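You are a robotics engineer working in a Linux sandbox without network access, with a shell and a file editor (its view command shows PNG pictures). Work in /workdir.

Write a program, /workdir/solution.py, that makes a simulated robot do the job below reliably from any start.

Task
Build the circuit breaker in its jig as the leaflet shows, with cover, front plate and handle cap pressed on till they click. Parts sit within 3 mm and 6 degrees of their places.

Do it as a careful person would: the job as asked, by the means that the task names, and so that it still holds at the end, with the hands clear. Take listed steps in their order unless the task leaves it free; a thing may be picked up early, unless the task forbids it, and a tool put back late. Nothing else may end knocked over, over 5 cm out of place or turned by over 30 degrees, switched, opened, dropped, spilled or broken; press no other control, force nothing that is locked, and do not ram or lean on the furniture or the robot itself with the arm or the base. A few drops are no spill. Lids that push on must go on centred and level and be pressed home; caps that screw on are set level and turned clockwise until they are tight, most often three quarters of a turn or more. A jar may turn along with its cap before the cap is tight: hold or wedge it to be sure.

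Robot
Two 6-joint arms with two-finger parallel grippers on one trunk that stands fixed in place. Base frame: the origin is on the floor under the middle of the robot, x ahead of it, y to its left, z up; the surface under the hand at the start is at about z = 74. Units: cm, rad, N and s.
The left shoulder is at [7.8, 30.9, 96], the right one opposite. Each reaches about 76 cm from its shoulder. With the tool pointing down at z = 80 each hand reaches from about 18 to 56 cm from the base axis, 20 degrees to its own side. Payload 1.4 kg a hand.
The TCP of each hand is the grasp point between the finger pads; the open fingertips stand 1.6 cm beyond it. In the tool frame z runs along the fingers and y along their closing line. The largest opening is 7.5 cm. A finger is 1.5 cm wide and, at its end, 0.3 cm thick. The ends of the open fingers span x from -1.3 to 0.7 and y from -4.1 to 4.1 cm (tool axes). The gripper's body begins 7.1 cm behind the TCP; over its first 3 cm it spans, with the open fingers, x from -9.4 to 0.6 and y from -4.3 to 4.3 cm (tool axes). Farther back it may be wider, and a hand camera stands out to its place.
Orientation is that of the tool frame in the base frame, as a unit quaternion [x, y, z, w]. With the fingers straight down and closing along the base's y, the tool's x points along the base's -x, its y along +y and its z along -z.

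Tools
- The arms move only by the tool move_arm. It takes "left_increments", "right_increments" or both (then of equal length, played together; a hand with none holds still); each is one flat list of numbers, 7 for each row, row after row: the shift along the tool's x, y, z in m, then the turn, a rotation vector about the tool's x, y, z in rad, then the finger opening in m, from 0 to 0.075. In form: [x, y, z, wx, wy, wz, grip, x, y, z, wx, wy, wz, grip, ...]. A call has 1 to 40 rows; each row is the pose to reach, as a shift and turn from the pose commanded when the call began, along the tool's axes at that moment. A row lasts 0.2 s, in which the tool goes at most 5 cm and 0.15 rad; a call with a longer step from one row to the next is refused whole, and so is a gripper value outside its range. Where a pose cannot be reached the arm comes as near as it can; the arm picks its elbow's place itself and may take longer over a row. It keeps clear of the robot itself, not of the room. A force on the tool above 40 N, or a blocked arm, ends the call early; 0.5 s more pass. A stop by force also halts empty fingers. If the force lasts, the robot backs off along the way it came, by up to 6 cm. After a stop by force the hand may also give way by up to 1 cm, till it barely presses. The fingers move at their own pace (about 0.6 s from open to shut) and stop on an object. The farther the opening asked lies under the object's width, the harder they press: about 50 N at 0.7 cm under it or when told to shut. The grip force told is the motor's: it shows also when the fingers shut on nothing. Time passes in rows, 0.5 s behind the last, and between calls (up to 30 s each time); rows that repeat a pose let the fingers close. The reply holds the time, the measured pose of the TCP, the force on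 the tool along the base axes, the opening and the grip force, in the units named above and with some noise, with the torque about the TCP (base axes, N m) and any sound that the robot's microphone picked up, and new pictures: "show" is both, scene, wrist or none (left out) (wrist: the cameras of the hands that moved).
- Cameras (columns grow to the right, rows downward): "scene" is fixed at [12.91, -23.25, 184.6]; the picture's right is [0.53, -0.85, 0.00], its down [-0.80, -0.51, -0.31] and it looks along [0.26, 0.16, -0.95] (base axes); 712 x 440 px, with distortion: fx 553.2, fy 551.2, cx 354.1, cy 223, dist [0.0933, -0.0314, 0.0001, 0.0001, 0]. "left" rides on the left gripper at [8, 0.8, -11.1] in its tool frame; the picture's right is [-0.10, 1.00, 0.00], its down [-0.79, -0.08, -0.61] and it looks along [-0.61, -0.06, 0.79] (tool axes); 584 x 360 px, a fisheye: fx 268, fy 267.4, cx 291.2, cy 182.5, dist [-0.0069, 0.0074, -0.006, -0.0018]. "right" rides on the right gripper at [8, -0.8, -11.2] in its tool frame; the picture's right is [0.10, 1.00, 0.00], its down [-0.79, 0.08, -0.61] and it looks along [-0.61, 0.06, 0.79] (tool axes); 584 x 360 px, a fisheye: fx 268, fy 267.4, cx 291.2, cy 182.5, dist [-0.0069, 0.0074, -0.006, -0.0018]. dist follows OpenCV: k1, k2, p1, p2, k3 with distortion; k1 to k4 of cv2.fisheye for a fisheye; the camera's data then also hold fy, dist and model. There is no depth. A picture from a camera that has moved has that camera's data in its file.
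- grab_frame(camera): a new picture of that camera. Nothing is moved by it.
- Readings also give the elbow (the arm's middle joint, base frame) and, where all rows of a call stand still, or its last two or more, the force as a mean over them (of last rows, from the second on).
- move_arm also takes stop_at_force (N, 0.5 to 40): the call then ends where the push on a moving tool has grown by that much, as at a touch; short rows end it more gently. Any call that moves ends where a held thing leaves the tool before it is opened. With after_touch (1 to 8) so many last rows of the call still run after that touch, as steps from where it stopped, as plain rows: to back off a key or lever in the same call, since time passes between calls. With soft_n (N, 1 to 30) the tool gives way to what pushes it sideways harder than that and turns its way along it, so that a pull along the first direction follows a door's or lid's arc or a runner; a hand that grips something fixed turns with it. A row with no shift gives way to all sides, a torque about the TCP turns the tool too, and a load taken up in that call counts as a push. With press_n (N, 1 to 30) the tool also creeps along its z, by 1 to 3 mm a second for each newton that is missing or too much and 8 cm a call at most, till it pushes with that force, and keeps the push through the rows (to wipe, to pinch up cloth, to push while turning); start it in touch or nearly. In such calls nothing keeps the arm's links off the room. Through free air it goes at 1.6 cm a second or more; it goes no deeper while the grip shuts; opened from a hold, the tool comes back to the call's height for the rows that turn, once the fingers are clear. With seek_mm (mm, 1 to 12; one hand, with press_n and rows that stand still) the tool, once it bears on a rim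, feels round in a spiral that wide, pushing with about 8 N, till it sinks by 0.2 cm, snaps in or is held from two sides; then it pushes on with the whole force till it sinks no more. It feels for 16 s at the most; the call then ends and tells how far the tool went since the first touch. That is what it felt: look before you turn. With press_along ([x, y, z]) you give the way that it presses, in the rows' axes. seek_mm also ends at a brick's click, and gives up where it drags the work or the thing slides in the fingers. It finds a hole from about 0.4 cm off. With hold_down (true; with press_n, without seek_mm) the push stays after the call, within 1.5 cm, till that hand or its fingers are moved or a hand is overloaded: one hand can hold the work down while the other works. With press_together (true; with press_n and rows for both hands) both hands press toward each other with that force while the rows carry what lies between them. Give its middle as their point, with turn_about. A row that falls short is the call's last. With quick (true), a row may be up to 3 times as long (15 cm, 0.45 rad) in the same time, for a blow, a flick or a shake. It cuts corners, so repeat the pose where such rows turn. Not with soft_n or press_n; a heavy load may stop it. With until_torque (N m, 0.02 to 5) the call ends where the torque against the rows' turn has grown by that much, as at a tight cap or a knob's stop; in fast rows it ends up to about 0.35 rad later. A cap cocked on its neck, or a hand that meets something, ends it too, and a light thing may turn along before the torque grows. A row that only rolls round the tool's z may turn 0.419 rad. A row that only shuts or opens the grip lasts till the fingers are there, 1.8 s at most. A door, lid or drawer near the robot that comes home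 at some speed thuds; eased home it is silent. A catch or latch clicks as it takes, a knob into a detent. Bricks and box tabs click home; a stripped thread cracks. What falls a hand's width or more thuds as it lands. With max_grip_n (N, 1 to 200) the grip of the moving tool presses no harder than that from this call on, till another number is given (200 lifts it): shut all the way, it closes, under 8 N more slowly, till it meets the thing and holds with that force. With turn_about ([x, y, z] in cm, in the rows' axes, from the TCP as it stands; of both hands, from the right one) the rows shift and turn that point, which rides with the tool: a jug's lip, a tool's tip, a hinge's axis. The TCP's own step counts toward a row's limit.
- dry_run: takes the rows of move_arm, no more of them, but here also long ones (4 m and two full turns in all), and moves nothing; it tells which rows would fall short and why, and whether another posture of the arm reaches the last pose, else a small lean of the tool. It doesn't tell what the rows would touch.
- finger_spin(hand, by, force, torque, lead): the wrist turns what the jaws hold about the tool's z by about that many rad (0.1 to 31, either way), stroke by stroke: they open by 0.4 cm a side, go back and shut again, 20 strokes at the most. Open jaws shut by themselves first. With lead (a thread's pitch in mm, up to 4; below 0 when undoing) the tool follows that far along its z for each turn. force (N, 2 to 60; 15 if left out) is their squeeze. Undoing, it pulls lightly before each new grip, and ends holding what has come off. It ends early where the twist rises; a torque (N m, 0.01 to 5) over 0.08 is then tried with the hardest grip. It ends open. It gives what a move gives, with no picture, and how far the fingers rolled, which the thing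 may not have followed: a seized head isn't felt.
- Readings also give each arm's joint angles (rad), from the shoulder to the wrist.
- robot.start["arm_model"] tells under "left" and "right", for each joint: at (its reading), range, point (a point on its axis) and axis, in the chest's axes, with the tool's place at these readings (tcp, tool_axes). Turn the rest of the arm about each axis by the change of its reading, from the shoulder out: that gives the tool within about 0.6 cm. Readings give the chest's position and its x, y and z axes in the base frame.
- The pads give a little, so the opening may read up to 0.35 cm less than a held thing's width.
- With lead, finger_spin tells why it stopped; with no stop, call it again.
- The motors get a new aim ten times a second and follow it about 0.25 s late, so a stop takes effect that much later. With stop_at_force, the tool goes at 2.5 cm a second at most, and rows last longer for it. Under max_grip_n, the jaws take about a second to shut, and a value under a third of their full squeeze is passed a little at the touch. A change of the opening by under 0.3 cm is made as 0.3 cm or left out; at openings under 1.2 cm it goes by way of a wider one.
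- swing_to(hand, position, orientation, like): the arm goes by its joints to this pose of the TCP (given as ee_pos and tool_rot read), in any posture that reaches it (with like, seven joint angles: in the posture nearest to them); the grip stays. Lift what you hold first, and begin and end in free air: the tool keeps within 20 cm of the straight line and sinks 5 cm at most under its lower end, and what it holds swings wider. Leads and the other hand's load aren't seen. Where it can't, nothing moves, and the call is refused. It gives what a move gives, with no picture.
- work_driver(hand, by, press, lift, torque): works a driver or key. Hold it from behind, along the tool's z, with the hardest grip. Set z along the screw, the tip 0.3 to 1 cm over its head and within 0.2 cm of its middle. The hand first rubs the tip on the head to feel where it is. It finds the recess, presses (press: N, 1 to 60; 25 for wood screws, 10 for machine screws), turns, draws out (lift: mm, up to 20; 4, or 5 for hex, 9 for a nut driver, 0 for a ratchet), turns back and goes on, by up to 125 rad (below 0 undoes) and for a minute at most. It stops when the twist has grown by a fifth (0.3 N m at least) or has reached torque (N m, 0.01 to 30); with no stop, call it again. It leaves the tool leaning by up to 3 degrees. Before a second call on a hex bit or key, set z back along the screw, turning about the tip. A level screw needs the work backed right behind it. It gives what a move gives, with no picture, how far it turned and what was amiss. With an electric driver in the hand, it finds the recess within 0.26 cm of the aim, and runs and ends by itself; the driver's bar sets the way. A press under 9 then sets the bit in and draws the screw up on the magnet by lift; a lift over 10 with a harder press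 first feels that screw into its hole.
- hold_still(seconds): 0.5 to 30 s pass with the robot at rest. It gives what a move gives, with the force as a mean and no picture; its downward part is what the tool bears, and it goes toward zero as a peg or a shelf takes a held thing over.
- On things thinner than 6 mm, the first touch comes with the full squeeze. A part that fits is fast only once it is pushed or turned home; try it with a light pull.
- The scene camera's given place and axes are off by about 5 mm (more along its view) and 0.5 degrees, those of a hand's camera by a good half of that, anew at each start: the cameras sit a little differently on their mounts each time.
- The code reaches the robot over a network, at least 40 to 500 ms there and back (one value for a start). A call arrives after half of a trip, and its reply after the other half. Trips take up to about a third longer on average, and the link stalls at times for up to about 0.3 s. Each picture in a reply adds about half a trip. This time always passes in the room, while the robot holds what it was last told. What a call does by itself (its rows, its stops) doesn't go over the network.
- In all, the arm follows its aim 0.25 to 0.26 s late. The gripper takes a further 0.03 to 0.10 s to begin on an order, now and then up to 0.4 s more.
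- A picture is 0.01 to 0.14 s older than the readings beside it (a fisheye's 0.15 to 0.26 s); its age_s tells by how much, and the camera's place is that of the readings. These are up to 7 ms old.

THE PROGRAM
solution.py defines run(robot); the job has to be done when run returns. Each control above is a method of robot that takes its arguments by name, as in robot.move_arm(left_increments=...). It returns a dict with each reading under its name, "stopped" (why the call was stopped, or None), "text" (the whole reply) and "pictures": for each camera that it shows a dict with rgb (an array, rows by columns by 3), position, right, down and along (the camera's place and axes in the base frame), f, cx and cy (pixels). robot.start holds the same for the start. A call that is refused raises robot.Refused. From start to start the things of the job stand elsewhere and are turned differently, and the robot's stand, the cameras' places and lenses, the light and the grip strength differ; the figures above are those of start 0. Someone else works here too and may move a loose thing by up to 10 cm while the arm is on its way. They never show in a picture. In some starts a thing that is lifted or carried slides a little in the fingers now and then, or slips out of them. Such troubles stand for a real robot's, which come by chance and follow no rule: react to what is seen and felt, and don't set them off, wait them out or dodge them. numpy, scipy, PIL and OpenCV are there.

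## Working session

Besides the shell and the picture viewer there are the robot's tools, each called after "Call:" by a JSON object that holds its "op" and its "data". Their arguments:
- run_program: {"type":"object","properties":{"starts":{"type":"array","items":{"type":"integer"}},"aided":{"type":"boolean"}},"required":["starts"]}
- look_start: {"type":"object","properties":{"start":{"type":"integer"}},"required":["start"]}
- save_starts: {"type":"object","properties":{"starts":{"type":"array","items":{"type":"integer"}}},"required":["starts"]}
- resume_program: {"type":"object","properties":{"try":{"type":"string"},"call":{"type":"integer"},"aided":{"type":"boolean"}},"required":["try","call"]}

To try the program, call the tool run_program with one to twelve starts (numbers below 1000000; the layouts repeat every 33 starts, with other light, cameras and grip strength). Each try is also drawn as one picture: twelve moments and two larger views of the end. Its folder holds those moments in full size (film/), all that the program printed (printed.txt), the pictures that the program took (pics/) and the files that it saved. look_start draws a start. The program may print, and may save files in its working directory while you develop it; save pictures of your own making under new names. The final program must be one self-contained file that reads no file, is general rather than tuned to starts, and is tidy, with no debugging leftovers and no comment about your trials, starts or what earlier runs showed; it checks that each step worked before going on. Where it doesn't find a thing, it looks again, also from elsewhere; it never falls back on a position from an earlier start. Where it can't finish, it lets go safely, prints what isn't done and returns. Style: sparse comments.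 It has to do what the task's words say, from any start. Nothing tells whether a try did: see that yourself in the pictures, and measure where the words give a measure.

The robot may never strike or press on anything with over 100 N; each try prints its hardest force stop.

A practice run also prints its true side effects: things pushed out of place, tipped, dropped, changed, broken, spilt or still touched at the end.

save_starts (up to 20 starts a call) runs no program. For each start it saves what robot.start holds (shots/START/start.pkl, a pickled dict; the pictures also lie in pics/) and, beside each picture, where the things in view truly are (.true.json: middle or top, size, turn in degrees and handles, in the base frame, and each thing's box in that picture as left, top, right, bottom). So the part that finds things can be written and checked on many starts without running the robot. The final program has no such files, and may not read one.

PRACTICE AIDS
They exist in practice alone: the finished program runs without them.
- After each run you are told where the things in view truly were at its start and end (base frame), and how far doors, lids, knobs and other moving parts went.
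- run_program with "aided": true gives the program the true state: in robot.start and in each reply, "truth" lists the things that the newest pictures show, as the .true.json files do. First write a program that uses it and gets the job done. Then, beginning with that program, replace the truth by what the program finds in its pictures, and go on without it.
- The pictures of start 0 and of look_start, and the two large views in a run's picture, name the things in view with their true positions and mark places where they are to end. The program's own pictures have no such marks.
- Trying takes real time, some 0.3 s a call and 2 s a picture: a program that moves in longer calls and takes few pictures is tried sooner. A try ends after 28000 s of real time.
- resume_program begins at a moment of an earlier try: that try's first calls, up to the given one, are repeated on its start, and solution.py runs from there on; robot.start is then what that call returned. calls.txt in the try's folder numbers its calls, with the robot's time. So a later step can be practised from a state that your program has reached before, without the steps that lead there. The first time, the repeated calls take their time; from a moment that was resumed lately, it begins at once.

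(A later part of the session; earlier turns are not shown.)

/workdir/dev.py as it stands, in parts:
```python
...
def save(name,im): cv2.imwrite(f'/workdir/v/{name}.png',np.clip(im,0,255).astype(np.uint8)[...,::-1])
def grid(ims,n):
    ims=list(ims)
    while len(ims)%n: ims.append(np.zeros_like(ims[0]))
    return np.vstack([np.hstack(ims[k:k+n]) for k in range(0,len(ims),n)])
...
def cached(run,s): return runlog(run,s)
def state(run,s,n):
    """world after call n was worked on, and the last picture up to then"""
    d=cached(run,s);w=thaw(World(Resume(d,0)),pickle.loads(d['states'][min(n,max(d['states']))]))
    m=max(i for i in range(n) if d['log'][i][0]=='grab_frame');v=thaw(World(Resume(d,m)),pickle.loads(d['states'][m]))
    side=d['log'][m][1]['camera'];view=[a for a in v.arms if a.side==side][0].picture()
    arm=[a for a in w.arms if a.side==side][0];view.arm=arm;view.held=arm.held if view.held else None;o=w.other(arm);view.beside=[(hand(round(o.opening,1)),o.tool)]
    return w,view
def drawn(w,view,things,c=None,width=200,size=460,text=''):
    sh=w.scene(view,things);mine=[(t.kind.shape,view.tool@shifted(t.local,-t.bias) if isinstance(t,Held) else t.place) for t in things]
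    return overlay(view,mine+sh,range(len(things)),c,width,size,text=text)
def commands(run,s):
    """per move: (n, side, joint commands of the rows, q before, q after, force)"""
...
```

Call:
{"op": "run_program", "data": {"starts": [3,6,8,10,14,16,17,18,19,21,22,32]}}

```text
start 3: the program ran to its end; ended at 1331 s after 549 calls; force stops 0; side effects: none; picture: runs/020_start3/film.png
truly, at the start (base frame, cm): fixed contact middle [55.4, -38.0, 75.7], turned 115.0 degrees; splitter pack middle [54.7, 0.0, 76.0], turned -80.0 degrees; trip unit middle [27.0, -23.4, 76.2], turned 0.0 degrees; fixed contact middle [24.5, 5.2, 75.7], turned 137.0 degrees; splitter pack middle [52.8, 22.2, 76.0], turned 4.0 degrees; trip unit middle [37.8, -45.9, 76.2], turned 170.0 degrees; fixed contact middle [55.1, -10.9, 75.7], turned 170.0 degrees; splitter pack middle [42.0, 21.8, 76.0], turned 34.0 degrees; trip unit middle [43.0, -58.2, 76.2], turned -7.0 degrees; contact crossbar middle [25.9, -7.7, 75.3], turned -109.0 degrees; toggle mechanism middle [28.2, 11.5, 77.8], turned 106.0 degrees; alarm switch middle [65.6, -40.6, 75.1], turned 64.0 degrees; shunt release middle [25.1, -62.4, 75.1], turned 152.0 degrees; phase barrier middle [36.1, 14.0, 77.3], turned 0.0 degrees; phase barrier middle [38.7, 14.0, 77.3], turned 0.0 degrees; phase barrier middle [41.3, 14.0, 77.3], turned 0.0 degrees
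truly, at the end (base frame, cm): fixed contact middle [45.2, -20.0, 77.0], turned -90.0 degrees; trip unit middle [34.5, -16.6, 77.5], turned -90.0 degrees; fixed contact middle [45.2, -16.7, 77.0], turned -90.0 degrees; trip unit middle [34.5, -20.1, 77.5], turned -90.0 degrees; fixed contact middle [45.2, -23.4, 77.0], turned -90.0 degrees; trip unit middle [34.5, -23.4, 77.5], turned -90.0 degrees; phase barrier middle [50.0, -21.7, 78.0], turned -90.0 degrees; phase barrier middle [50.0, -18.3, 78.0], turned -90.0 degrees; phase barrier middle [29.9, -21.8, 78.0], turned 90.0 degrees; phase barrier middle [29.9, -18.4, 78.0], turned 90.0 degrees; vented cover middle [40.0, -20.0, 79.3], turned -90.0 degrees; front plate middle [40.0, -20.0, 81.2], turned -89.0 degrees; handle cap middle [39.9, -20.0, 83.1], turned -89.0 degrees
387 TROUBLE something stands next to the handle cap
The circuit breaker is built.
calls 549 pictures 148 real 1914 cpu 145

start 6: the program ran to its end; ended at 882 s after 365 calls; force stops 0; side effects: none; picture: runs/020_start6/film.png
truly, at the start (base frame, cm): fixed contact middle [50.6, 24.9, 75.7], turned 64.0 degrees; splitter pack middle [64.3, -17.5, 76.0], turned -74.0 degrees; trip unit middle [34.8, -22.6, 76.2], turned -95.0 degrees; fixed contact middle [34.5, -12.0, 75.7], turned -7.0 degrees; splitter pack middle [50.1, -5.0, 76.0], turned -87.0 degrees; trip unit middle [46.2, -51.2, 76.2], turned -82.0 degrees; fixed contact middle [64.6, -28.5, 75.7], turned -83.0 degrees; splitter pack middle [34.5, 3.1, 76.0], turned -56.0 degrees; trip unit middle [59.0, -46.6, 76.2], turned 151.0 degrees; contact crossbar middle [63.4, 15.1, 75.3], turned -36.0 degrees; toggle mechanism middle [54.7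, -0.6, 77.8], turned -2.0 degrees; alarm switch middle [52.4, -51.5, 75.1], turned -60.0 degrees; shunt release middle [64.6, -35.3, 75.1], turned -31.0 degrees; phase barrier middle [46.1, 14.0, 77.3], turned 0.0 degrees; phase barrier middle [48.7, 14.0, 77.3], turned 0.0 degrees; phase barrier middle [51.3, 14.0, 77.3], turned 0.0 degrees
truly, at the end (base frame, cm): fixed contact middle [55.2, -23.4, 77.0], turned -90.0 degrees; splitter pack middle [54.7, -23.4, 77.8], turned -90.0 degrees; trip unit middle [44.5, -20.1, 77.5], turned -90.0 degrees; fixed contact middle [55.2, -20.0, 77.0], turned -90.0 degrees; splitter pack middle [54.8, -16.5, 78.1], turned -90.0 degrees; trip unit middle [44.5, -16.6, 77.5], turned -90.0 degrees; fixed contact middle [55.0, -16.5, 77.2], turned -90.0 degrees; splitter pack middle [54.7, -20.1, 77.8], turned -90.0 degrees; trip unit middle [44.6, -23.4, 77.5], turned -91.0 degrees; contact crossbar middle [63.4, 15.1, 75.3], turned -36.0 degrees; toggle mechanism middle [54.7, -0.6, 77.8], turned -2.0 degrees; alarm switch middle [52.4, -51.5, 75.1], turned -60.0 degrees; shunt release middle [64.6, -35.3, 75.1], turned -31.0 degrees; phase barrier middle [46.1, 14.0, 77.3], turned 0.0 degrees; phase barrier middle [48.7, 14.0, 77.3], turned 0.0 degrees; phase barrier middle [51.3, 14.0, 77.3], turned 0.0 degrees
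83    DOES NOT SIT
232 TROUBLE a splitter pack has come out of its place
256 TROUBLE no splitter pack is to be seen
274 TROUBLE no splitter pack is to be seen
292 TROUBLE no splitter pack is to be seen
310 TROUBLE no splitter pack is to be seen
328 TROUBLE no splitter pack is to be seen
346 TROUBLE no splitter pack is to be seen
364 TROUBLE no splitter pack is to be seen
Stopped: no splitter pack is to be seen. Not fitted: splitter pack, contact crossbar, toggle mechanism, cover, alarm switch, shunt release, front plate, handle cap, phase barrier, phase barrier, phase barrier, phase barrier.
calls 365 pictures 125 real 1289 cpu 149

start 8: the program did not end by itself; ended at 743 s after 321 calls; force stops 0; side effects: none; picture: runs/020_start8/film.png
truly, at the start (base frame, cm): fixed contact middle [37.3, 21.1, 75.7], turned 95.0 degrees; splitter pack middle [29.8, -10.5, 76.0], turned -128.0 degrees; trip unit middle [57.7, -4.4, 76.2], turned -61.0 degrees; fixed contact middle [30.7, 42.2, 75.7], turned -161.0 degrees; splitter pack middle [45.2, 17.4, 76.0], turned -66.0 degrees; trip unit middle [50.3, -46.9, 76.2], turned 102.0 degrees; fixed contact middle [52.5, 17.3, 75.7], turned 102.0 degrees; splitter pack middle [55.6, 28.5, 76.0], turned 22.0 degrees; trip unit middle [62.3, -34.6, 76.2], turned -9.0 degrees; contact crossbar middle [44.0, 9.5, 75.3], turned 167.0 degrees; toggle mechanism middle [32.4, 12.9, 77.8], turned 163.0 degrees; alarm switch middle [57.9, -25.0, 75.1], turned 14.0 degrees; shunt release middle [49.5, -24.2, 75.1], turned -48.0 degrees; phase barrier middle [41.1, 29.0, 77.3], turned 0.0 degrees; phase barrier middle [43.7, 29.0, 77.3], turned 0.0 degrees; phase barrier middle [46.3, 29.0, 77.3],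 turned 0.0 degrees
truly, at the end (base frame, cm): fixed contact middle [50.2, -5.0, 77.0], turned -90.0 degrees; splitter pack middle [49.7, -5.1, 77.8], turned -90.0 degrees; trip unit middle [39.5, -4.9, 77.5], turned -90.0 degrees; fixed contact middle [50.2, -1.6, 77.0], turned -90.0 degrees; splitter pack middle [49.7, -8.5, 77.8], turned -90.0 degrees; trip unit middle [39.6, -1.6, 77.5], turned -90.0 degrees; fixed contact middle [50.2, -8.4, 77.0], turned -89.0 degrees; splitter pack middle [49.7, -1.6, 77.8], turned -90.0 degrees; trip unit middle [39.5, -8.4, 77.5], turned -90.0 degrees; contact crossbar middle [44.0, 9.5, 75.3], turned 167.0 degrees; toggle mechanism middle [32.4, 12.9, 77.8], turned 163.0 degrees; alarm switch middle [57.9, -25.0, 75.1], turned 14.0 degrees; shunt release middle [49.5, -24.2, 75.1], turned -48.0 degrees; phase barrier middle [41.1, 29.0, 77.3], turned 0.0 degrees; phase barrier middle [43.7, 29.0, 77.3], turned 0.0 degrees; phase barrier middle [46.3, 29.0, 77.3], turned 0.0 degrees
167 TROUBLE the fixed contact does not go in

start 10: the program did not end by itself; ended at 591 s after 207 calls; force stops 0; side effects: none; picture: runs/020_start10/film.png
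truly, at the start (base frame, cm): fixed contact middle [58.7, -35.4, 75.7], turned -75.0 degrees; splitter pack middle [60.1, 8.0, 76.0], turned 66.0 degrees; trip unit middle [61.2, -9.9, 76.2], turned -37.0 degrees; fixed contact middle [55.1, -1.7, 75.7], turned -15.0 degrees; splitter pack middle [32.7, 31.2, 76.0], turned 18.0 degrees; trip unit middle [52.6, -51.0, 76.2], turned -7.0 degrees; fixed contact middle [41.8, 6.4, 75.7], turned 19.0 degrees; splitter pack middle [30.9, -17.2, 76.0], turned 161.0 degrees; trip unit middle [31.8, -53.6, 76.2], turned 149.0 degrees; contact crossbar middle [52.0, 30.7, 75.3], turned -15.0 degrees; toggle mechanism middle [65.2, 18.5, 77.8], turned -120.0 degrees; alarm switch middle [39.8, -52.4, 75.1], turned 158.0 degrees; shunt release middle [48.3, -42.6, 75.1], turned 51.0 degrees; phase barrier middle [41.1, 19.0, 77.3], turned 0.0 degrees; phase barrier middle [43.7, 19.0, 77.3], turned 0.0 degrees; phase barrier middle [46.3, 19.0, 77.3], turned 0.0 degrees
truly, at the end (base frame, cm): fixed contact middle [50.2, -11.6, 77.0], turned -90.0 degrees; splitter pack middle [40.7, 0.0, 76.0], turned 136.0 degrees; trip unit middle [61.2, -9.9, 76.2], turned -37.0 degrees; fixed contact middle [50.2, -18.5, 77.0], turned -90.0 degrees; splitter pack middle [49.7, -11.7, 77.8], turned -90.0 degrees; trip unit middle [52.6, -51.0, 76.2], turned -7.0 degrees; fixed contact middle [50.2, -15.1, 77.0], turned -90.0 degrees; splitter pack middle [49.7, -15.0, 77.8], turned -90.0 degrees; trip unit middle [31.8, -53.6, 76.2], turned 149.0 degrees; contact crossbar middle [52.0, 30.7, 75.3], turned -15.0 degrees; toggle mechanism middle [65.2, 18.5, 77.8], turned -120.0 degrees; alarm switch middle [39.8, -52.4, 75.1],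 turned 158.0 degrees; shunt release middle [48.3, -42.6, 75.1], turned 51.0 degrees; phase barrier middle [41.1, 19.0, 77.3], turned 0.0 degrees; phase barrier middle [43.7, 19.0, 77.3], turned 0.0 degrees; phase barrier middle [46.3, 19.0, 77.3], turned 0.0 degrees
38 TROUBLE the fixed contact is not where it was

start 14: the program ran to its end; ended at 835 s after 315 calls; force stops 0; side effects: none; picture: runs/020_start14/film.png
truly, at the start (base frame, cm): fixed contact middle [51.1, -0.2, 75.7], turned -28.0 degrees; splitter pack middle [55.7, -12.1, 76.0], turned 72.0 degrees; trip unit middle [55.9, -40.4, 76.2], turned 79.0 degrees; fixed contact middle [26.2, -9.2, 75.7], turned 24.0 degrees; splitter pack middle [55.0, 20.3, 76.0], turned -40.0 degrees; trip unit middle [46.8, -38.1, 76.2], turned -104.0 degrees; fixed contact middle [39.1, -1.6, 75.7], turned -44.0 degrees; splitter pack middle [40.2, 5.9, 76.0], turned 43.0 degrees; trip unit middle [50.2, -28.2, 76.2], turned 149.0 degrees; contact crossbar middle [28.4, 1.2, 75.3], turned 46.0 degrees; toggle mechanism middle [27.0, 11.9, 77.8], turned 143.0 degrees; alarm switch middle [25.8, -15.7, 75.1], turned -146.0 degrees; shunt release middle [50.5, -52.7, 75.1], turned -12.0 degrees; phase barrier middle [36.1, 19.0, 77.3], turned 0.0 degrees; phase barrier middle [38.7, 19.0, 77.3], turned 0.0 degrees; phase barrier middle [41.3, 19.0, 77.3], turned 0.0 degrees
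truly, at the end (base frame, cm): fixed contact middle [45.2, -18.5, 77.0], turned -90.0 degrees; splitter pack middle [44.7, -11.7, 77.8], turned -90.0 degrees; trip unit middle [52.1, -43.5, 75.5], turned -38.0 degrees; fixed contact middle [45.2, -15.1, 77.0], turned -90.0 degrees; splitter pack middle [44.7, -15.0, 77.8], turned -90.0 degrees; trip unit middle [34.6, -15.0, 77.5], turned -90.0 degrees; fixed contact middle [45.2, -11.7, 77.0], turned -90.0 degrees; splitter pack middle [44.7, -18.5, 77.8], turned -90.0 degrees; trip unit middle [34.6, -11.7, 77.5], turned -90.0 degrees; contact crossbar middle [28.4, 1.2, 75.3], turned 46.0 degrees; toggle mechanism middle [27.0, 11.9, 77.8], turned 143.0 degrees; alarm switch middle [25.8, -15.7, 75.1], turned -146.0 degrees; shunt release middle [50.5, -52.7, 75.1], turned -12.0 degrees; phase barrier middle [36.1, 19.0, 77.3], turned 0.0 degrees; phase barrier middle [38.7, 19.0, 77.3], turned 0.0 degrees; phase barrier middle [41.3, 19.0, 77.3], turned 0.0 degrees
96 TROUBLE the splitter pack slipped out of the fingers
230 TROUBLE the trip unit slipped out of the fingers
244 TROUBLE the fingers do not get down round the trip unit
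258 TROUBLE the fingers do not get down round the trip unit
272 TROUBLE the fingers do not get down round the trip unit
286 TROUBLE the fingers do not get down round the trip unit
300 TROUBLE the fingers do not get down round the trip unit
314 TROUBLE the fingers do not get down round the trip unit
Stopped: the fingers do not get down round the trip unit. Not fitted: trip unit, contact crossbar, toggle mechanism, cover, alarm switch, shunt release, front plate, handle cap, phase barrier, phase barrier, phase barrier, phase barrier.
calls 315 pictures 89 real 1222 cpu 141

start 16: the program ran to its end; ended at 932 s after 353 calls; force stops 0; side effects: none; picture: runs/020_start16/film.png
truly, at the start (base frame, cm): fixed contact middle [51.4, 11.5, 75.7], turned 31.0 degrees; splitter pack middle [52.2, 4.7, 76.0], turned -150.0 degrees; trip unit middle [29.7, -20.1, 76.2], turned 122.0 degrees; fixed contact middle [59.1, -8.2, 75.7], turned 172.0 degrees; splitter pack middle [51.2, -0.9, 76.0], turned 36.0 degrees; trip unit middle [57.5, -33.9, 76.2], turned -61.0 degrees; fixed contact middle [45.1, 0.1, 75.7], turned 38.0 degrees; splitter pack middle [60.5, 12.0, 76.0], turned -64.0 degrees; trip unit middle [50.3, -45.6, 76.2], turned -134.0 degrees; contact crossbar middle [36.4, 8.6, 75.3], turned -64.0 degrees; toggle mechanism middle [64.4, 23.2, 77.8], turned 8.0 degrees; alarm switch middle [29.9, -42.4, 75.1], turned -171.0 degrees; shunt release middle [30.0, -47.7, 75.1], turned -86.0 degrees; phase barrier middle [41.1, 19.0, 77.3], turned 0.0 degrees; phase barrier middle [43.7, 19.0, 77.3], turned 0.0 degrees; phase barrier middle [46.3, 19.0, 77.3], turned 0.0 degrees
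truly, at the end (base frame, cm): fixed contact middle [50.2, -11.6, 77.0], turned -90.0 degrees; splitter pack middle [49.7, -15.0, 77.8], turned -90.0 degrees; trip unit middle [39.5, -11.6, 77.5], turned -90.0 degrees; fixed contact middle [50.2, -15.0, 77.0], turned -90.0 degrees; splitter pack middle [49.6, -11.6, 77.8], turned -90.0 degrees; trip unit middle [59.5, -36.1, 75.5], turned 102.0 degrees; fixed contact middle [50.2, -18.4, 77.0], turned -90.0 degrees; splitter pack middle [49.6, -18.4, 77.8], turned -90.0 degrees; trip unit middle [39.5, -15.1, 77.5], turned -90.0 degrees; contact crossbar middle [36.4, 8.6, 75.3], turned -64.0 degrees; toggle mechanism middle [64.4, 23.2, 77.8], turned 8.0 degrees; alarm switch middle [29.9, -42.4, 75.1], turned -171.0 degrees; shunt release middle [30.0, -47.7, 75.1], turned -86.0 degrees; phase barrier middle [41.1, 19.0, 77.3], turned 0.0 degrees; phase barrier middle [43.7, 19.0, 77.3], turned 0.0 degrees; phase barrier middle [46.3, 19.0, 77.3], turned 0.0 degrees
79 TROUBLE the fixed contact slipped out of the fingers
136 TROUBLE the fixed contact slipped out of the fingers
298 TROUBLE the trip unit slipped out of the fingers
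307 TROUBLE the trip unit is not where it was
316 TROUBLE the trip unit is not where it was
325 TROUBLE the trip unit is not where it was
334 TROUBLE the trip unit is not where it was
343 TROUBLE the trip unit is not where it was
352 TROUBLE the trip unit is not where it was
Stopped: the trip unit is not where it was. Not fitted: trip unit, contact crossbar, toggle mechanism, cover, alarm switch, shunt release, front plate, handle cap, phase barrier, phase barrier, phase barrier, phase barrier.
calls 353 pictures 106 real 1386 cpu 173

start 17: the program did not end by itself; ended at 580 s after 251 calls; force stops 0; side effects: none; picture: runs/020_start17/film.png
truly, at the start (base frame, cm): fixed contact middle [29.9, -6.7, 75.7], turned -42.0 degrees; splitter pack middle [42.7, 21.6, 76.0], turned 155.0 degrees; trip unit middle [57.9, -13.5, 76.2], turned 30.0 degrees; fixed contact middle [60.2, -1.0, 75.7], turned 160.0 degrees; splitter pack middle [45.4, 15.4, 76.0], turned 163.0 degrees; trip unit middle [46.4, -34.1, 76.2], turned -62.0 degrees; fixed contact middle [43.6, 8.4, 75.7], turned -170.0 degrees; splitter pack middle [59.0, 22.8, 76.0], turned -60.0 degrees; trip unit middle [62.2, -39.2, 76.2], turned 9.0 degrees; contact crossbar middle [53.5, 12.9, 75.3], turned 114.0 degrees; toggle mechanism middle [36.6, 19.0, 77.8], turned -119.0 degrees; alarm switch middle [59.7, -25.0, 75.1], turned -109.0 degrees; shunt release middle [32.3, -13.7, 75.1], turned 0.0 degrees; phase barrier middle [41.1, 29.0, 77.3], turned 0.0 degrees; phase barrier middle [43.7, 29.0, 77.3], turned 0.0 degrees; phase barrier middle [46.3, 29.0, 77.3], turned 0.0 degrees
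truly, at the end (base frame, cm): fixed contact middle [50.2, -5.0, 77.0], turned -90.0 degrees; splitter pack middle [49.7, -1.6, 77.8], turned -90.0 degrees; trip unit middle [39.5, -1.6, 77.5], turned -90.0 degrees; fixed contact middle [50.2, -8.4, 77.0], turned -90.0 degrees; splitter pack middle [49.6, -8.5, 77.8], turned -90.0 degrees; trip unit middle [39.5, -4.9, 77.5], turned -90.0 degrees; fixed contact middle [50.2, -1.6, 77.0], turned -90.0 degrees; splitter pack middle [49.7, -5.1, 77.8], turned -90.0 degrees; trip unit middle [39.5, -8.4, 77.5], turned -90.0 degrees; contact crossbar middle [53.5, 12.9, 75.3], turned 114.0 degrees; toggle mechanism middle [36.6, 19.0, 77.8], turned -119.0 degrees; alarm switch middle [59.7, -25.0, 75.1], turned -109.0 degrees; shunt release middle [32.3, -13.7, 75.1], turned 0.0 degrees; phase barrier middle [41.1, 29.0, 77.3], turned 0.0 degrees; phase barrier middle [43.7, 29.0, 77.3], turned 0.0 degrees; phase barrier middle [46.3, 29.0, 77.3], turned 0.0 degrees

start 18: the program ran to its end; ended at 1202 s after 500 calls; force stops 0; side effects: none; picture: runs/020_start18/film.png
truly, at the start (base frame, cm): fixed contact middle [55.3, -24.0, 75.7], turned -52.0 degrees; splitter pack middle [41.1, 17.9, 76.0], turned -172.0 degrees; trip unit middle [52.7, -37.0, 76.2], turned 69.0 degrees; fixed contact middle [48.2, -18.2, 75.7], turned 152.0 degrees; splitter pack middle [46.0, 13.7, 76.0], turned 104.0 degrees; trip unit middle [59.9, -0.2, 76.2], turned 146.0 degrees; fixed contact middle [55.4, 12.9, 75.7], turned 72.0 degrees; splitter pack middle [53.8, 32.7, 76.0], turned -148.0 degrees; trip unit middle [60.7, -9.9, 76.2], turned 103.0 degrees; contact crossbar middle [31.1,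 -0.2, 75.3], turned 102.0 degrees; toggle mechanism middle [63.7, 33.2, 77.8], turned -147.0 degrees; alarm switch middle [28.2, -16.5, 75.1], turned -176.0 degrees; shunt release middle [42.5, -35.4, 75.1], turned -79.0 degrees; phase barrier middle [41.1, 29.0, 77.3], turned 0.0 degrees; phase barrier middle [43.7, 29.0, 77.3], turned 0.0 degrees; phase barrier middle [46.3, 29.0, 77.3], turned 0.0 degrees
truly, at the end (base frame, cm): fixed contact middle [50.2, -1.6, 77.0], turned -90.0 degrees; fixed contact middle [50.2, -8.4, 77.0], turned -90.0 degrees; trip unit middle [39.6, -1.7, 77.5], turned -90.0 degrees; toggle mechanism middle [44.8, -5.1, 79.0], turned -90.0 degrees; vented cover middle [45.0, -5.0, 79.3], turned -90.0 degrees; front plate middle [45.0, -5.0, 81.1], turned -90.0 degrees; handle cap middle [36.3, 8.7, 74.7], turned -152.0 degrees
415 TROUBLE the fingers do not get down round the handle cap
430 TROUBLE the fingers do not get down round the handle cap
443 TROUBLE the fingers do not get down round the handle cap
458 TROUBLE the fingers do not get down round the handle cap
471 TROUBLE the fingers do not get down round the handle cap
486 TROUBLE the fingers do not get down round the handle cap
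499 TROUBLE the fingers do not get down round the handle cap
Stopped: the fingers do not get down round the handle cap. Not fitted: handle cap, phase barrier, phase barrier, phase barrier, phase barrier.
calls 500 pictures 138 real 1669 cpu 130

start 19: the program ran to its end; ended at 1092 s after 491 calls; force stops 0; side effects: none; picture: runs/020_start19/film.png
truly, at the start (base frame, cm): fixed contact middle [50.9, 33.0, 75.7], turned -142.0 degrees; splitter pack middle [23.6, -3.0, 76.0], turned 0.0 degrees; trip unit middle [53.8, -34.7, 76.2], turned -15.0 degrees; fixed contact middle [41.3, 18.5, 75.7], turned 177.0 degrees; splitter pack middle [31.0, 39.3, 76.0], turned -158.0 degrees; trip unit middle [41.1, -29.3, 76.2], turned 131.0 degrees; fixed contact middle [54.1, 24.3, 75.7], turned -51.0 degrees; splitter pack middle [24.1, 10.9, 76.0], turned -178.0 degrees; trip unit middle [49.3, -23.3, 76.2], turned 157.0 degrees; contact crossbar middle [42.6, 42.6, 75.3], turned 79.0 degrees; toggle mechanism middle [36.9, 17.0, 77.8], turned -6.0 degrees; alarm switch middle [27.2, -11.5, 75.1], turned -150.0 degrees; shunt release middle [54.5, -43.4, 75.1], turned 116.0 degrees; phase barrier middle [36.1, 29.0, 77.3], turned 0.0 degrees; phase barrier middle [38.7, 29.0, 77.3], turned 0.0 degrees; phase barrier middle [41.3, 29.0, 77.3], turned 0.0 degrees
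truly, at the end (base frame, cm): fixed contact middle [45.2, -1.7, 77.0], turned -90.0 degrees; trip unit middle [34.6, -5.0, 77.5], turned -90.0 degrees; fixed contact middle [45.2, -8.5, 77.0], turned -90.0 degrees; trip unit middle [34.5, -1.7, 77.5], turned -90.0 degrees; fixed contact middle [45.2, -5.1, 77.0], turned -90.0 degrees; trip unit middle [34.5, -8.5, 77.5], turned -90.0 degrees; toggle mechanism middle [39.7, -5.1, 79.0], turned -91.0 degrees; phase barrier middle [30.0, -3.3, 78.0], turned 90.0 degrees; phase barrier middle [30.0, -6.8, 78.0], turned 90.0 degrees; phase barrier middle [50.1, -3.3, 78.0], turned -90.0 degrees; phase barrier middle [50.1, -6.8, 78.0], turned -90.0 degrees; vented cover middle [40.0, -5.0, 79.3], turned -90.0 degrees; front plate middle [40.0, -5.0, 81.1], turned -90.0 degrees; handle cap middle [40.0, -5.1, 83.1], turned 90.0 degrees
83 TROUBLE the fixed contact sits badly in the fingers
The circuit breaker is built.
calls 491 pictures 136 real 1648 cpu 147

start 21: the program did not end by itself; ended at 724 s after 295 calls; force stops 0; side effects: none; picture: runs/020_start21/film.png
truly, at the start (base frame, cm): fixed contact middle [57.2, 13.3, 75.7], turned 35.0 degrees; splitter pack middle [61.9, -8.1, 76.0], turned 81.0 degrees; trip unit middle [43.2, -45.6, 76.2], turned 178.0 degrees; fixed contact middle [53.9, -25.3, 75.7], turned 168.0 degrees; splitter pack middle [39.9, 8.6, 76.0], turned 63.0 degrees; trip unit middle [36.5, -54.9, 76.2], turned -76.0 degrees; fixed contact middle [36.1, 30.5, 75.7], turned 18.0 degrees; splitter pack middle [62.5, 5.9, 76.0], turned 70.0 degrees; trip unit middle [53.7, -41.2, 76.2], turned -129.0 degrees; contact crossbar middle [28.2, 14.5,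 75.3], turned 31.0 degrees; toggle mechanism middle [42.7, 15.4, 77.8], turned -81.0 degrees; alarm switch middle [28.8, -22.3, 75.1], turned 150.0 degrees; shunt release middle [70.0, -24.5, 75.1], turned 161.0 degrees; phase barrier middle [41.1, 24.0, 77.3], turned 0.0 degrees; phase barrier middle [43.7, 24.0, 77.3], turned 0.0 degrees; phase barrier middle [46.3, 24.0, 77.3], turned 0.0 degrees
truly, at the end (base frame, cm): fixed contact middle [50.2, -13.5, 77.0], turned -90.0 degrees; splitter pack middle [49.7, -13.4, 77.8], turned -90.0 degrees; trip unit middle [39.5, -9.9, 77.5], turned -90.0 degrees; splitter pack middle [49.7, -10.1, 77.8], turned -90.0 degrees; trip unit middle [39.6, -6.6, 77.5], turned -90.0 degrees; fixed contact middle [50.2, -6.7, 77.0], turned -90.0 degrees; splitter pack middle [49.7, -6.7, 77.8], turned -90.0 degrees; trip unit middle [39.6, -13.3, 77.5], turned -90.0 degrees; contact crossbar middle [46.6, -10.0, 77.5], turned -90.0 degrees; toggle mechanism middle [44.7, -9.9, 79.0], turned -90.0 degrees; alarm switch middle [28.8, -22.3, 75.1], turned 150.0 degrees; shunt release middle [70.0, -24.5, 75.1], turned 161.0 degrees; phase barrier middle [41.1, 24.0, 77.3], turned 0.0 degrees; phase barrier middle [43.7, 24.0, 77.3], turned 0.0 degrees; phase barrier middle [46.3, 24.0, 77.3], turned 0.0 degrees; phase barrier middle [48.9, 24.0, 77.3], turned 0.0 degrees

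start 22: the program ran to its end; ended at 905 s after 323 calls; force stops 0; side effects: none; picture: runs/020_start22/film.png
truly, at the start (base frame, cm): fixed contact middle [34.9, -5.8, 75.7], turned 171.0 degrees; splitter pack middle [53.4, 11.4, 76.0], turned -82.0 degrees; trip unit middle [65.4, -13.3, 76.2], turned -23.0 degrees; fixed contact middle [65.2, -2.7, 75.7], turned 133.0 degrees; splitter pack middle [57.0, 17.4, 76.0], turned -176.0 degrees; trip unit middle [50.2, -46.4, 76.2], turned -32.0 degrees; fixed contact middle [65.1, 5.3, 75.7], turned 40.0 degrees; splitter pack middle [58.9, 11.2, 76.0], turned 7.0 degrees; trip unit middle [61.8, -42.1, 76.2], turned 131.0 degrees; contact crossbar middle [42.1, 13.1, 75.3], turned 128.0 degrees; toggle mechanism middle [51.4, 41.7, 77.8], turned 144.0 degrees; alarm switch middle [62.3, -22.8, 75.1], turned -153.0 degrees; shunt release middle [44.7, -32.0, 75.1], turned 91.0 degrees; phase barrier middle [46.1, 29.0, 77.3], turned 0.0 degrees; phase barrier middle [48.7, 29.0, 77.3], turned 0.0 degrees; phase barrier middle [51.3, 29.0, 77.3], turned 0.0 degrees
truly, at the end (base frame, cm): fixed contact middle [55.2, -5.0, 77.0], turned -90.0 degrees; splitter pack middle [54.8, -5.1, 77.8], turned -90.0 degrees; trip unit middle [61.2, -58.8, 75.5], turned 8.0 degrees; fixed contact middle [55.2, -1.6, 77.0], turned -90.0 degrees; splitter pack middle [54.7, -1.7, 77.8], turned -90.0 degrees; trip unit middle [44.6, -5.1, 77.5], turned -89.0 degrees; fixed contact middle [55.2, -8.5, 77.0], turned -90.0 degrees; splitter pack middle [54.7, -8.5, 77.8], turned -90.0 degrees; trip unit middle [44.5, -1.6, 77.5], turned -91.0 degrees; contact crossbar middle [42.1, 13.1,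 75.3], turned 128.0 degrees; toggle mechanism middle [51.4, 41.7, 77.8], turned 144.0 degrees; alarm switch middle [62.3, -22.8, 75.1], turned -153.0 degrees; shunt release middle [44.7, -32.0, 75.1], turned 91.0 degrees; phase barrier middle [46.1, 29.0, 77.3], turned 0.0 degrees; phase barrier middle [48.7, 29.0, 77.3], turned 0.0 degrees; phase barrier middle [51.3, 29.0, 77.3], turned 0.0 degrees
173 TROUBLE the splitter pack does not go in
306 TROUBLE the trip unit slipped out of the fingers
312 TROUBLE it cannot be taken hold of where it lies
314 TROUBLE it cannot be taken hold of where it lies
316 TROUBLE it cannot be taken hold of where it lies
318 TROUBLE it cannot be taken hold of where it lies
320 TROUBLE it cannot be taken hold of where it lies
322 TROUBLE it cannot be taken hold of where it lies
Stopped: it cannot be taken hold of where it lies. Not fitted: trip unit, contact crossbar, toggle mechanism, cover, alarm switch, shunt release, front plate, handle cap, phase barrier, phase barrier, phase barrier, phase barrier.
calls 323 pictures 89 real 1392 cpu 150

start 32: the program ran to its end; ended at 757 s after 246 calls; force stops 0; side effects: none; picture: runs/020_start32/film.png
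truly, at the start (base frame, cm): fixed contact middle [53.7, 34.9, 75.7], turned -94.0 degrees; splitter pack middle [39.8, -10.6, 76.0], turned -93.0 degrees; trip unit middle [68.1, -21.5, 76.2], turned -136.0 degrees; fixed contact middle [39.8, -4.3, 75.7], turned 143.0 degrees; splitter pack middle [55.0, 9.6, 76.0], turned 72.0 degrees; trip unit middle [60.8, -18.3, 76.2], turned -71.0 degrees; fixed contact middle [44.7, 14.4, 75.7], turned 120.0 degrees; splitter pack middle [66.0, 12.4, 76.0], turned -122.0 degrees; trip unit middle [41.3, -45.7, 76.2], turned -86.0 degrees; contact crossbar middle [44.5, 40.6, 75.3], turned 73.0 degrees; toggle mechanism middle [57.5, 17.4, 77.8], turned 146.0 degrees; alarm switch middle [47.4, -50.1, 75.1], turned -83.0 degrees; shunt release middle [55.7, -35.1, 75.1], turned 24.0 degrees; phase barrier middle [51.1, 29.0, 77.3], turned 0.0 degrees; phase barrier middle [53.7, 29.0, 77.3], turned 0.0 degrees; phase barrier middle [56.3, 29.0, 77.3], turned 0.0 degrees
truly, at the end (base frame, cm): fixed contact middle [53.7, 34.9, 75.7], turned -94.0 degrees; splitter pack middle [39.8, -10.6, 76.0], turned -93.0 degrees; trip unit middle [68.1, -21.5, 76.2], turned -136.0 degrees; fixed contact middle [59.8, -5.0, 77.3], turned -90.0 degrees; splitter pack middle [55.0, 9.6, 76.0], turned 72.0 degrees; trip unit middle [60.8, -18.3, 76.2], turned -71.0 degrees; fixed contact middle [40.7, -0.7, 75.7], turned -137.0 degrees; splitter pack middle [66.0, 12.4, 76.0], turned -122.0 degrees; trip unit middle [41.3, -45.7, 76.2], turned -86.0 degrees; contact crossbar middle [44.5, 40.6, 75.3], turned 73.0 degrees; toggle mechanism middle [57.5, 17.4, 77.8], turned 146.0 degrees; alarm switch middle [47.4, -50.1, 75.1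], turned -83.0 degrees; shunt release middle [55.7, -35.1, 75.1], turned 24.0 degrees; phase barrier middle [51.1, 29.0, 77.3], turned 0.0 degrees; phase barrier middle [53.7, 29.0, 77.3], turned 0.0 degrees; phase barrier middle [56.3, 29.0, 77.3], turned 0.0 degrees
57 TROUBLE the fixed contact sits badly in the fingers
73 TROUBLE the fixed contact sits badly in the fingers
145 TROUBLE the fixed contact does not go in
183 TROUBLE the fixed contact slipped out of the fingers
205 TROUBLE the fixed contact is not where it was
222 TROUBLE the fixed contact sits badly in the fingers
238 TROUBLE the fixed contact sits badly in the fingers
Stopped: the fixed contact sits badly in the fingers. Not fitted: fixed contact, fixed contact, fixed contact, splitter pack, splitter pack, splitter pack, trip unit, trip unit, trip unit, contact crossbar, toggle mechanism, cover, alarm switch, shunt release, front plate, handle cap, phase barrier, phase barrier, phase barrier, phase barrier.
calls 246 pictures 62 real 1322 cpu 257
```

```bash
cd /workdir; free -m; nproc; for s in 8 10 17 21; do echo == $s; ls -la runs/020_start$s | head -12; tail -3 runs/020_start$s/printed.txt | cut -c1-300; tail -3 runs/020_start$s/calls.txt | cut -c1-200; done; dmesg 2>/dev/null | tail -8
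```

```text
               total        used        free      shared  buff/cache   available
Mem:            3984         325        3691          13         184        3659
Swap:              0           0           0
2
== 8
total 1808
drwxr-xr-x  4 agent agent    4096 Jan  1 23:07 .
drwxr-xr-x 60 agent agent    4096 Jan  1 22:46 ..
-rw-r--r--  1 agent agent    6755 Jan  1  1970 calls.txt
drwxr-xr-x  2 agent agent    4096 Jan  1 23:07 film
-rw-r--r--  1 agent agent 1697360 Jan  1  1970 film.png
drwxr-xr-x  2 agent agent    4096 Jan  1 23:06 pics
-rw-r--r--  1 agent agent      45 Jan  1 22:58 printed.txt
-rw-r--r--  1 agent agent  119709 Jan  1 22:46 solution.py
167 TROUBLE the fixed contact does not go in
319 740.9 s move_arm
320 742.9 s move_arm
321 742.9 s grab_frame
== 10
total 1720
drwxr-xr-x  4 agent agent    4096 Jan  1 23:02 .
drwxr-xr-x 60 agent agent    4096 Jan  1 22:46 ..
-rw-r--r--  1 agent agent    4317 Jan  1  1970 calls.txt
drwxr-xr-x  2 agent agent    4096 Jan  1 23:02 film
-rw-r--r--  1 agent agent 1609628 Jan  1  1970 film.png
drwxr-xr-x  2 agent agent    4096 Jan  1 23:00 pics
-rw-r--r--  1 agent agent      49 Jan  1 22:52 printed.txt
-rw-r--r--  1 agent agent  119709 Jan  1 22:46 solution.py
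38 TROUBLE the fixed contact is not where it was
205 586.3 s move_arm
206 587.9 s move_arm
207 590.5 s move_arm
== 17
total 1688
drwxr-xr-x  4 agent agent    4096 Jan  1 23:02 .
drwxr-xr-x 60 agent agent    4096 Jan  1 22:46 ..
-rw-r--r--  1 agent agent    5258 Jan  1  1970 calls.txt
drwxr-xr-x  2 agent agent    4096 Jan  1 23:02 film
-rw-r--r--  1 agent agent 1579836 Jan  1  1970 film.png
drwxr-xr-x  2 agent agent    4096 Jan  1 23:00 pics
-rw-r--r--  1 agent agent       0 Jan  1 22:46 printed.txt
-rw-r--r--  1 agent agent  119709 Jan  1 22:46 solution.py
249 577.5 s move_arm
250 579.6 s move_arm
251 579.7 s grab_frame
== 21
total 1764
drwxr-xr-x  4 agent agent    4096 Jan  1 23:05 .
drwxr-xr-x 60 agent agent    4096 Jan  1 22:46 ..
-rw-r--r--  1 agent agent    6208 Jan  1  1970 calls.txt
drwxr-xr-x  2 agent agent    4096 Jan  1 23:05 film
-rw-r--r--  1 agent agent 1656499 Jan  1  1970 film.png
drwxr-xr-x  2 agent agent    4096 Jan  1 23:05 pics
-rw-r--r--  1 agent agent       0 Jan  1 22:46 printed.txt
-rw-r--r--  1 agent agent  119709 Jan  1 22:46 solution.py
293 719.2 s grab_frame
294 723.2 s move_arm
295 723.4 s grab_frame
```

```bash
cd /workdir && sed -n '/^6[0-9] MARK/,/^9[0-9] MARK/p' runs/020_start6/say.txt | cut -c1-150 | head -60; echo ....; awk '$1>=200 && $1<=240' runs/020_start6/say.txt | cut -c1-150
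```

```text
....
200    grip 2.89 of 3.02
201    held 0.76 [-0.01  0.02  0.04] [0.   0.09 0.13] bias -0.07
203    rehearsed [-0.02  0.03 -0.35]
204    jig 0.78 924 [-0.01 -0.08 -0.06] [ 0.04  0.18 -0.07]
204    still 0.87 of 0.87
205    peck [ 0.04 -0.03  1.43] [ 0.15 -0.09  0.  ] 1.41 [-1.1 -0.2  0. ] False
206    peck [ 0.08 -0.02  0.66] [ 0.15 -0.09  0.12] 0.71 [ 0.3  0.  -0.5] False
206    aim [-0. -0.] through 0.99 drop 1.01
206    end [ 0.07 -0.1   0.6 ]
210    jig 0.75 1076 [-0.04 -0.07  0.05] [0.2  0.2  0.06]
210    sits 0.85 [-0.12  0.01  0.  ] [-0.39  1.61  0.12] by size -0.23
210    jig 0.74 1075 [-0.04 -0.06  0.02] [0.2  0.2  0.06]
210 MARK trip unit 0
210 trip unit [-5.46 -3.4   1.31] trip [ 59. -47.] Rx20/20=3.9
212    rehearsed [0.04 0.02 0.34]
213    sight 1.17+0.71 [ 0.04 -0.36 -0.22] 1.4
214    at [-0.06  0.03 -0.21] [ 0.01 -0.27  0.13] [ 1.2 -0.2  2. ]
215    grip 2.92 of 2.98
216    held 0.68 [-0.07  0.01 -0.04] [ 0.09 -0.13 -0.25] bias 0.14
218    rehearsed [-0.12 -0.18 -0.45]
219    jig 0.81 871 [ 0.01  0.02 -0.18] [ 0.21 -0.22 -0.28]
219    still 0.59 of 0.59
220    peck [-0.04  0.05  1.39] [-0.04  0.49 -0.13] 1.41 [ 0.7 -0.1  0.1] False
221    peck [-0.03  0.05  0.15] [0.12 0.46 0.02] -0.35 [0.7 0.1 4.9] False
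222    peck [-0.03  0.04  0.12] [0.12 0.46 0.02] -0.90 [0.6 0.1 6.5] False
222    aim [-0. -0.] through 0.98 drop 0.00
222    end [-0.02  0.06 -0.06]
226    jig 0.77 850 [-0.05  0.12 -0.08] [ 0.31 -0.19 -0.1 ]
226    sits 0.77 [-0.06  0.17  0.  ] [-0.13  0.39 -0.61] by size -0.08
226    jig 0.78 839 [-0.03  0.11 -0.04] [ 0.29 -0.14 -0.08]
226    GONE? splitter pack [4.65 3.28 1.8 ] 0.29 145
228    jig 0.77 529 [-0.04  0.09 -0.08] [0.07 0.2  0.23]
228    sits 0.78 [ 0.27  0.3  -0.01] [ 0.28  5.77 -0.01] by size 0.31
230    jig 0.68 482 [ 0.04 -0.11 -0.06] [-0.23 -0.01  0.04]
230    sits 0.79 [ 0.03  0.53 -0.01] [-0.31  4.42 -0.98] by size 0.38
232    jig 0.74 682 [ 0.05  0.01 -0.11] [-0.16  0.2   0.  ]
232    sits 0.78 [ 0.24 -0.11  0.  ] [-0.49  3.85 -0.07] by size 0.29
232 TROUBLE a splitter pack has come out of its place
238    still there? toggle mechanism [55.02 -1.05 77.72] 1.24
238    looked again; missing ['splitter pack']
238 MARK splitter pack 0
```

```bash
cd /workdir && awk '$1>=56 && $1<=180' runs/020_start6/say.txt | grep -v "rehearsed\|  at \|sight" | cut -c1-130 | head -130
```

```text
56    grip 1.89 of 2.00
57    held 0.89 [-0.07 -0.   -0.09] [-0.   -0.31 -0.08] bias 0.30
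60    jig 0.77 705 [ 0.06 -0.23 -0.05] [ 0.29 -0.    0.03]
60    still 0.70 of 0.70
61    peck [-0.13  0.06  1.3 ] [ 0.12  0.42 -0.  ] 1.41 [1.1 0.8 0.2] False
62    peck [0.22 0.12 0.15] [ 0.12 -0.04  0.01] -0.35 [-0.6 -0.6  2.9] False
62    aim [-0. -0.] through 0.64 drop 0.10
63    jig 0.67 722 [ 0.03 -0.18 -0.08] [0.09 0.03 0.01]
63    still 0.60 of 0.60
64    peck [-0.04 -0.05  1.28] [-0.32  0.51  0.2 ] 1.41 [-0.6  0.9  0.3] False
65    peck [ 0.1  -0.03  0.17] [-0.21  0.3   0.23] -0.35 [-1.4  0.9  3.6] False
65    aim [0.16 0.04] through 0.56 drop 0.10
66    peck [-0.02  0.01  1.37] [-0.17  0.54  0.12] 1.41 [-0.5 -0.2 -0.3] False
67    peck [-0.    0.01  0.17] [-0.07  0.41  0.16] -0.35 [-1.2  0.9  3.6] False
67    aim [0.2  0.04] through 0.57 drop 0.10
68    peck [-0.01 -0.    1.32] [-0.17  0.4   0.12] 1.41 [-0.2  1.3  1. ] False
69    peck [0.01 0.02 0.09] [-0.18  0.3   0.12] -0.35 [-1.8 -0.4  3.6] False
70    peck [0.07 0.02 0.05] [-0.29  0.19  0.09] -0.90 [-1.2 -0.2  6.3] False
70    aim [0.2  0.04] through 0.66 drop 0.10
70    end [ 0.32 -0.15 -0.02]
72    WEDGED 2.22 3.19
75    jig 0.74 774 [ 0.04 -0.12  0.07] [ 0.31 -0.17  0.18]
75    sits 0.33 [-0.14 -0.04 -0.03] [-1.31 -0.95 -0.09] by size 0.03
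77    jig 0.67 843 [ 0.04 -0.17 -0.03] [ 0.33 -0.01  0.08]
77    sits 0.18 [-0.24 -0.31  0.  ] [ 0.71 -0.4   0.71] by size -0.18
79    jig 0.71 988 [ 0.1  -0.21 -0.01] [-0.01 -0.24 -0.05]
79    sits 0.10 [-0.37 -0.19 -0.03] [ 0.13 -1.62  0.19] by size -0.09
81    jig 0.71 1029 [ 0.01  0.07 -0.09] [ 0.19 -0.03  0.16]
81    sits 0.18 [-0.28  0.14  0.01] [ 1.25 -1.21 -0.24] by size -0.15
83    DOES NOT SIT
86    pressed 8 [-1.8 -0.3  9.2] False
90    jig 0.72 778 [0.01 0.01 0.02] [ 0.36 -0.1   0.11]
90    sits 0.80 [-0.02  0.04 -0.03] [ 0.01  5.03 -0.43] by size 0.49
90    jig 0.72 778 [ 0.02  0.01 -0.01] [ 0.36 -0.1   0.11]
90 MARK fixed contact 0
90 fixed contact [ 5.16 -3.4   1.31] fixe [51. 24.] Lx0/0>[37.  9.]=5.4
96    grip 1.41 of 1.48
97    held 0.87 [ 0.04 -0.06 -0.09] [ 0.07 -0.13  0.07] bias 0.14
100    still 0.90 of 0.90
101    down [ 0.03 -0.02  0.14] [0.5 0.5 5.4]
104 MARK fixed contact 0
104 fixed contact [ 5.16 -3.4   1.31] fixe [37.  9.] Rx10/10=3.8
110    grip 1.41 of 1.48
111    held 0.94 [ 0.05 -0.06 -0.13] [ 0.09 -0.07  0.09] bias 0.21
114    jig 0.80 1105 [ 0.07 -0.04  0.06] [ 0.02 -0.31 -0.15]
114    still 0.77 of 0.77
115    peck [-0.06 -0.03  1.34] [-0.2  -0.09 -0.02] 1.41 [ 1.  -0.8  0.7] False
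116    peck [-0.02  0.01  0.07] [-0.12 -0.17 -0.03] -0.35 [ 1.4 -0.2  2.4] False
117    peck [-0.02  0.01  0.04] [ 0.04 -0.16 -0.03] -0.90 [ 0.1 -1.1  3.6] False
117    aim [-0. -0.] through 0.97 drop 0.00
117    end [ 0.05 -0.02  0.11]
121    jig 0.78 1250 [0.04 0.09 0.13] [ 0.07 -0.23  0.05]
121    sits 0.76 [ 0.01 -0.07  0.  ] [-0.08  0.14  0.16] by size 0.17
121    jig 0.78 1251 [0.04 0.09 0.11] [ 0.07 -0.23  0.05]
121 MARK splitter pack 0
121 splitter pack [4.7 0.  1.8] spli [35.  3.] Ry10/10d0.0=1.1
126    grip 2.89 of 3.02
127    held 0.81 [0.05 0.01 0.05] [-0.02 -0.13  0.03] bias -0.04
130    jig 0.81 795 [ 0.01 -0.09 -0.04] [ 0.11  0.16 -0.06]
130    still 0.83 of 0.83
131    peck [-0.04 -0.04  0.91] [-0.12  0.04  0.05] 0.92 [0.2 0.1 0.3] False
132    peck [-0.03 -0.1   0.02] [-0.12  0.04  0.05] -0.90 [0.6 0.5 5.3] False
132    aim [-0. -0.] through 0.99 drop 0.00
132    end [-0.02 -0.19 -0.02]
136    jig 0.79 847 [-0.02  0.1   0.03] [0.06 0.04 0.08]
136    sits 0.79 [-0.03  0.05  0.01] [1.61 0.1  0.54] by size 0.15
136    jig 0.80 840 [-0.02  0.09  0.04] [0.08 0.04 0.08]
136 MARK splitter pack 0
136 splitter pack [4.7 3.4 1.8] spli [50. -5.] Rx10/10d0.2=2.6
141    grip 2.55 of 2.58
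142    held 0.70 [-0.   -0.07  0.01] [-0.05 -0.22  0.13] bias -0.01
145    jig 0.79 1077 [ 0.03 -0.   -0.03] [ 0.38  0.04 -0.08]
145    still 0.75 of 0.75
146    peck [-0.04 -0.04  0.98] [-0.17  0.09  0.13] 0.92 [0.  0.2 0.3] False
147    peck [-0.08  0.13  0.57] [ 0.56  0.2  -0.03] 0.03 [ 1.  -0.4  3.5] False
147    aim [-0. -0.] through 0.98 drop 0.33
147    end [-0.05  0.12  0.54]
151    jig 0.77 1127 [-0.01  0.2   0.03] [0.28 0.02 0.14]
151    sits 0.68 [-0.05 -0.15 -0.  ] [-1.11  3.85  0.46] by size 0.53
151    jig 0.77 1130 [-0.    0.19  0.02] [0.28 0.01 0.15]
151 MARK splitter pack 0
151 splitter pack [ 4.7 -3.4  1.8] spli [ 64. -18.] Ry30/30>[46. -6.]=4.4
156    grip 2.89 of 3.02
157    held 0.69 [-0.18  0.02  0.05] [-0.01  0.01  0.06] bias 0.14
160    still 0.65 of 0.65
161    down [-0.12 -0.04 -0.11] [-1.7 -0.5  3.4]
164 MARK splitter pack 0
164 splitter pack [ 4.7 -3.4  1.8] spli [46. -6.] Rx0/0d0.3=2.2
169    grip 2.52 of 2.58
170    held 0.87 [-0.04 -0.05 -0.02] [ 0.08 -0.17 -0.13] bias -0.02
173    jig 0.80 952 [ 0.06 -0.1  -0.1 ] [ 0.18  0.   -0.13]
173    still 0.75 of 0.75
174    peck [ 0.01 -0.05  1.14] [ 0.12  0.23 -0.03] 0.92 [ 0.5  0.  -0.4] False
175    peck [-0.01 -0.01  0.29] [ 0.2   0.31 -0.03] 0.14 [0.1 0.3 0.5] False
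175    aim [-0. -0.] through 0.99 drop 0.44
175    end [ 0.04 -0.11  0.18]
179    jig 0.80 953 [ 0.02  0.07 -0.07] [0.09 0.22 0.03]
179    sits 0.83 [ 0.02 -0.05 -0.  ] [ 0.36 -1.87  0.46] by size 0.38
179    jig 0.80 936 [ 0.01  0.07 -0.04] [0.02 0.2  0.02]
179 MARK trip unit 0
179 trip unit [-5.46  0.    1.31] trip [ 35. -23.] Ry0/0=0.6
```

```bash
cd /workdir && awk '$1>=50 && $1<=56' runs/020_start6/say.txt | cut -c1-130; ./py <<'E'
import dev;dev.LOUD=False
ims=[]
for n in (60,63,75,77,79,90):
    w,v=state(20,6,n);v.beside=[]
    t=v.held or w.things[-1]
    ims.append(drawn(w,v,[t],None,130 if n in(77,79) else 200,460,text=str(n)))
save('a',grid(ims,3))
for c in commands(20,6):
    if 69<=c[0]<=74: print(c[0],c[5],cached(20,6)['log'][c[0]-1][2][c[1]+'_opening'],cached(20,6)['log'][c[0]-1][2][c[1]+'_ee_pos'])
E
```

```text
51    jig 0.80 1404 [0.08 0.26 0.24] [ 0.49 -0.23  0.09]
51    sits 0.92 [ 0.02 -0.03  0.  ] [-0.29  0.07  0.06] by size 0.23
51    jig 0.81 1412 [0.09 0.26 0.22] [ 0.49 -0.24  0.09]
51 MARK fixed contact 0
51 fixed contact [5.16 3.4  1.31] fixe [ 65. -29.] Ry35/35d0.1=5.2
53    rehearsed [-0.05  0.08  0.22]
54    sight 0.82+0.68 [-0.02 -0.18  0.19] 0.3
55    at [-0.15  0.   -0.06] [-0.   -0.06  0.1 ] [-0.6 -0.6  0.4]
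56    grip 1.89 of 2.00
69 [-1.8 -0.4  3.6] 1.89 [57.04, -16.53, 79.36]
70 [-1.2 -0.2  6.3] 1.89 [57.09, -16.52, 79.32]
71 [-1.7 -0.8  0.5] 1.89 [57.06, -16.42, 79.43]
72 [-1.5 -0.5 -0.1] 2.22 [57.07, -16.34, 79.44]
73 [-1.  -1.8 -0.7] 2.0 [57.08, -16.39, 79.44]
74 [ 0.8  1.5 -1.7] 2.0 [56.79, -16.45, 81.28]
```

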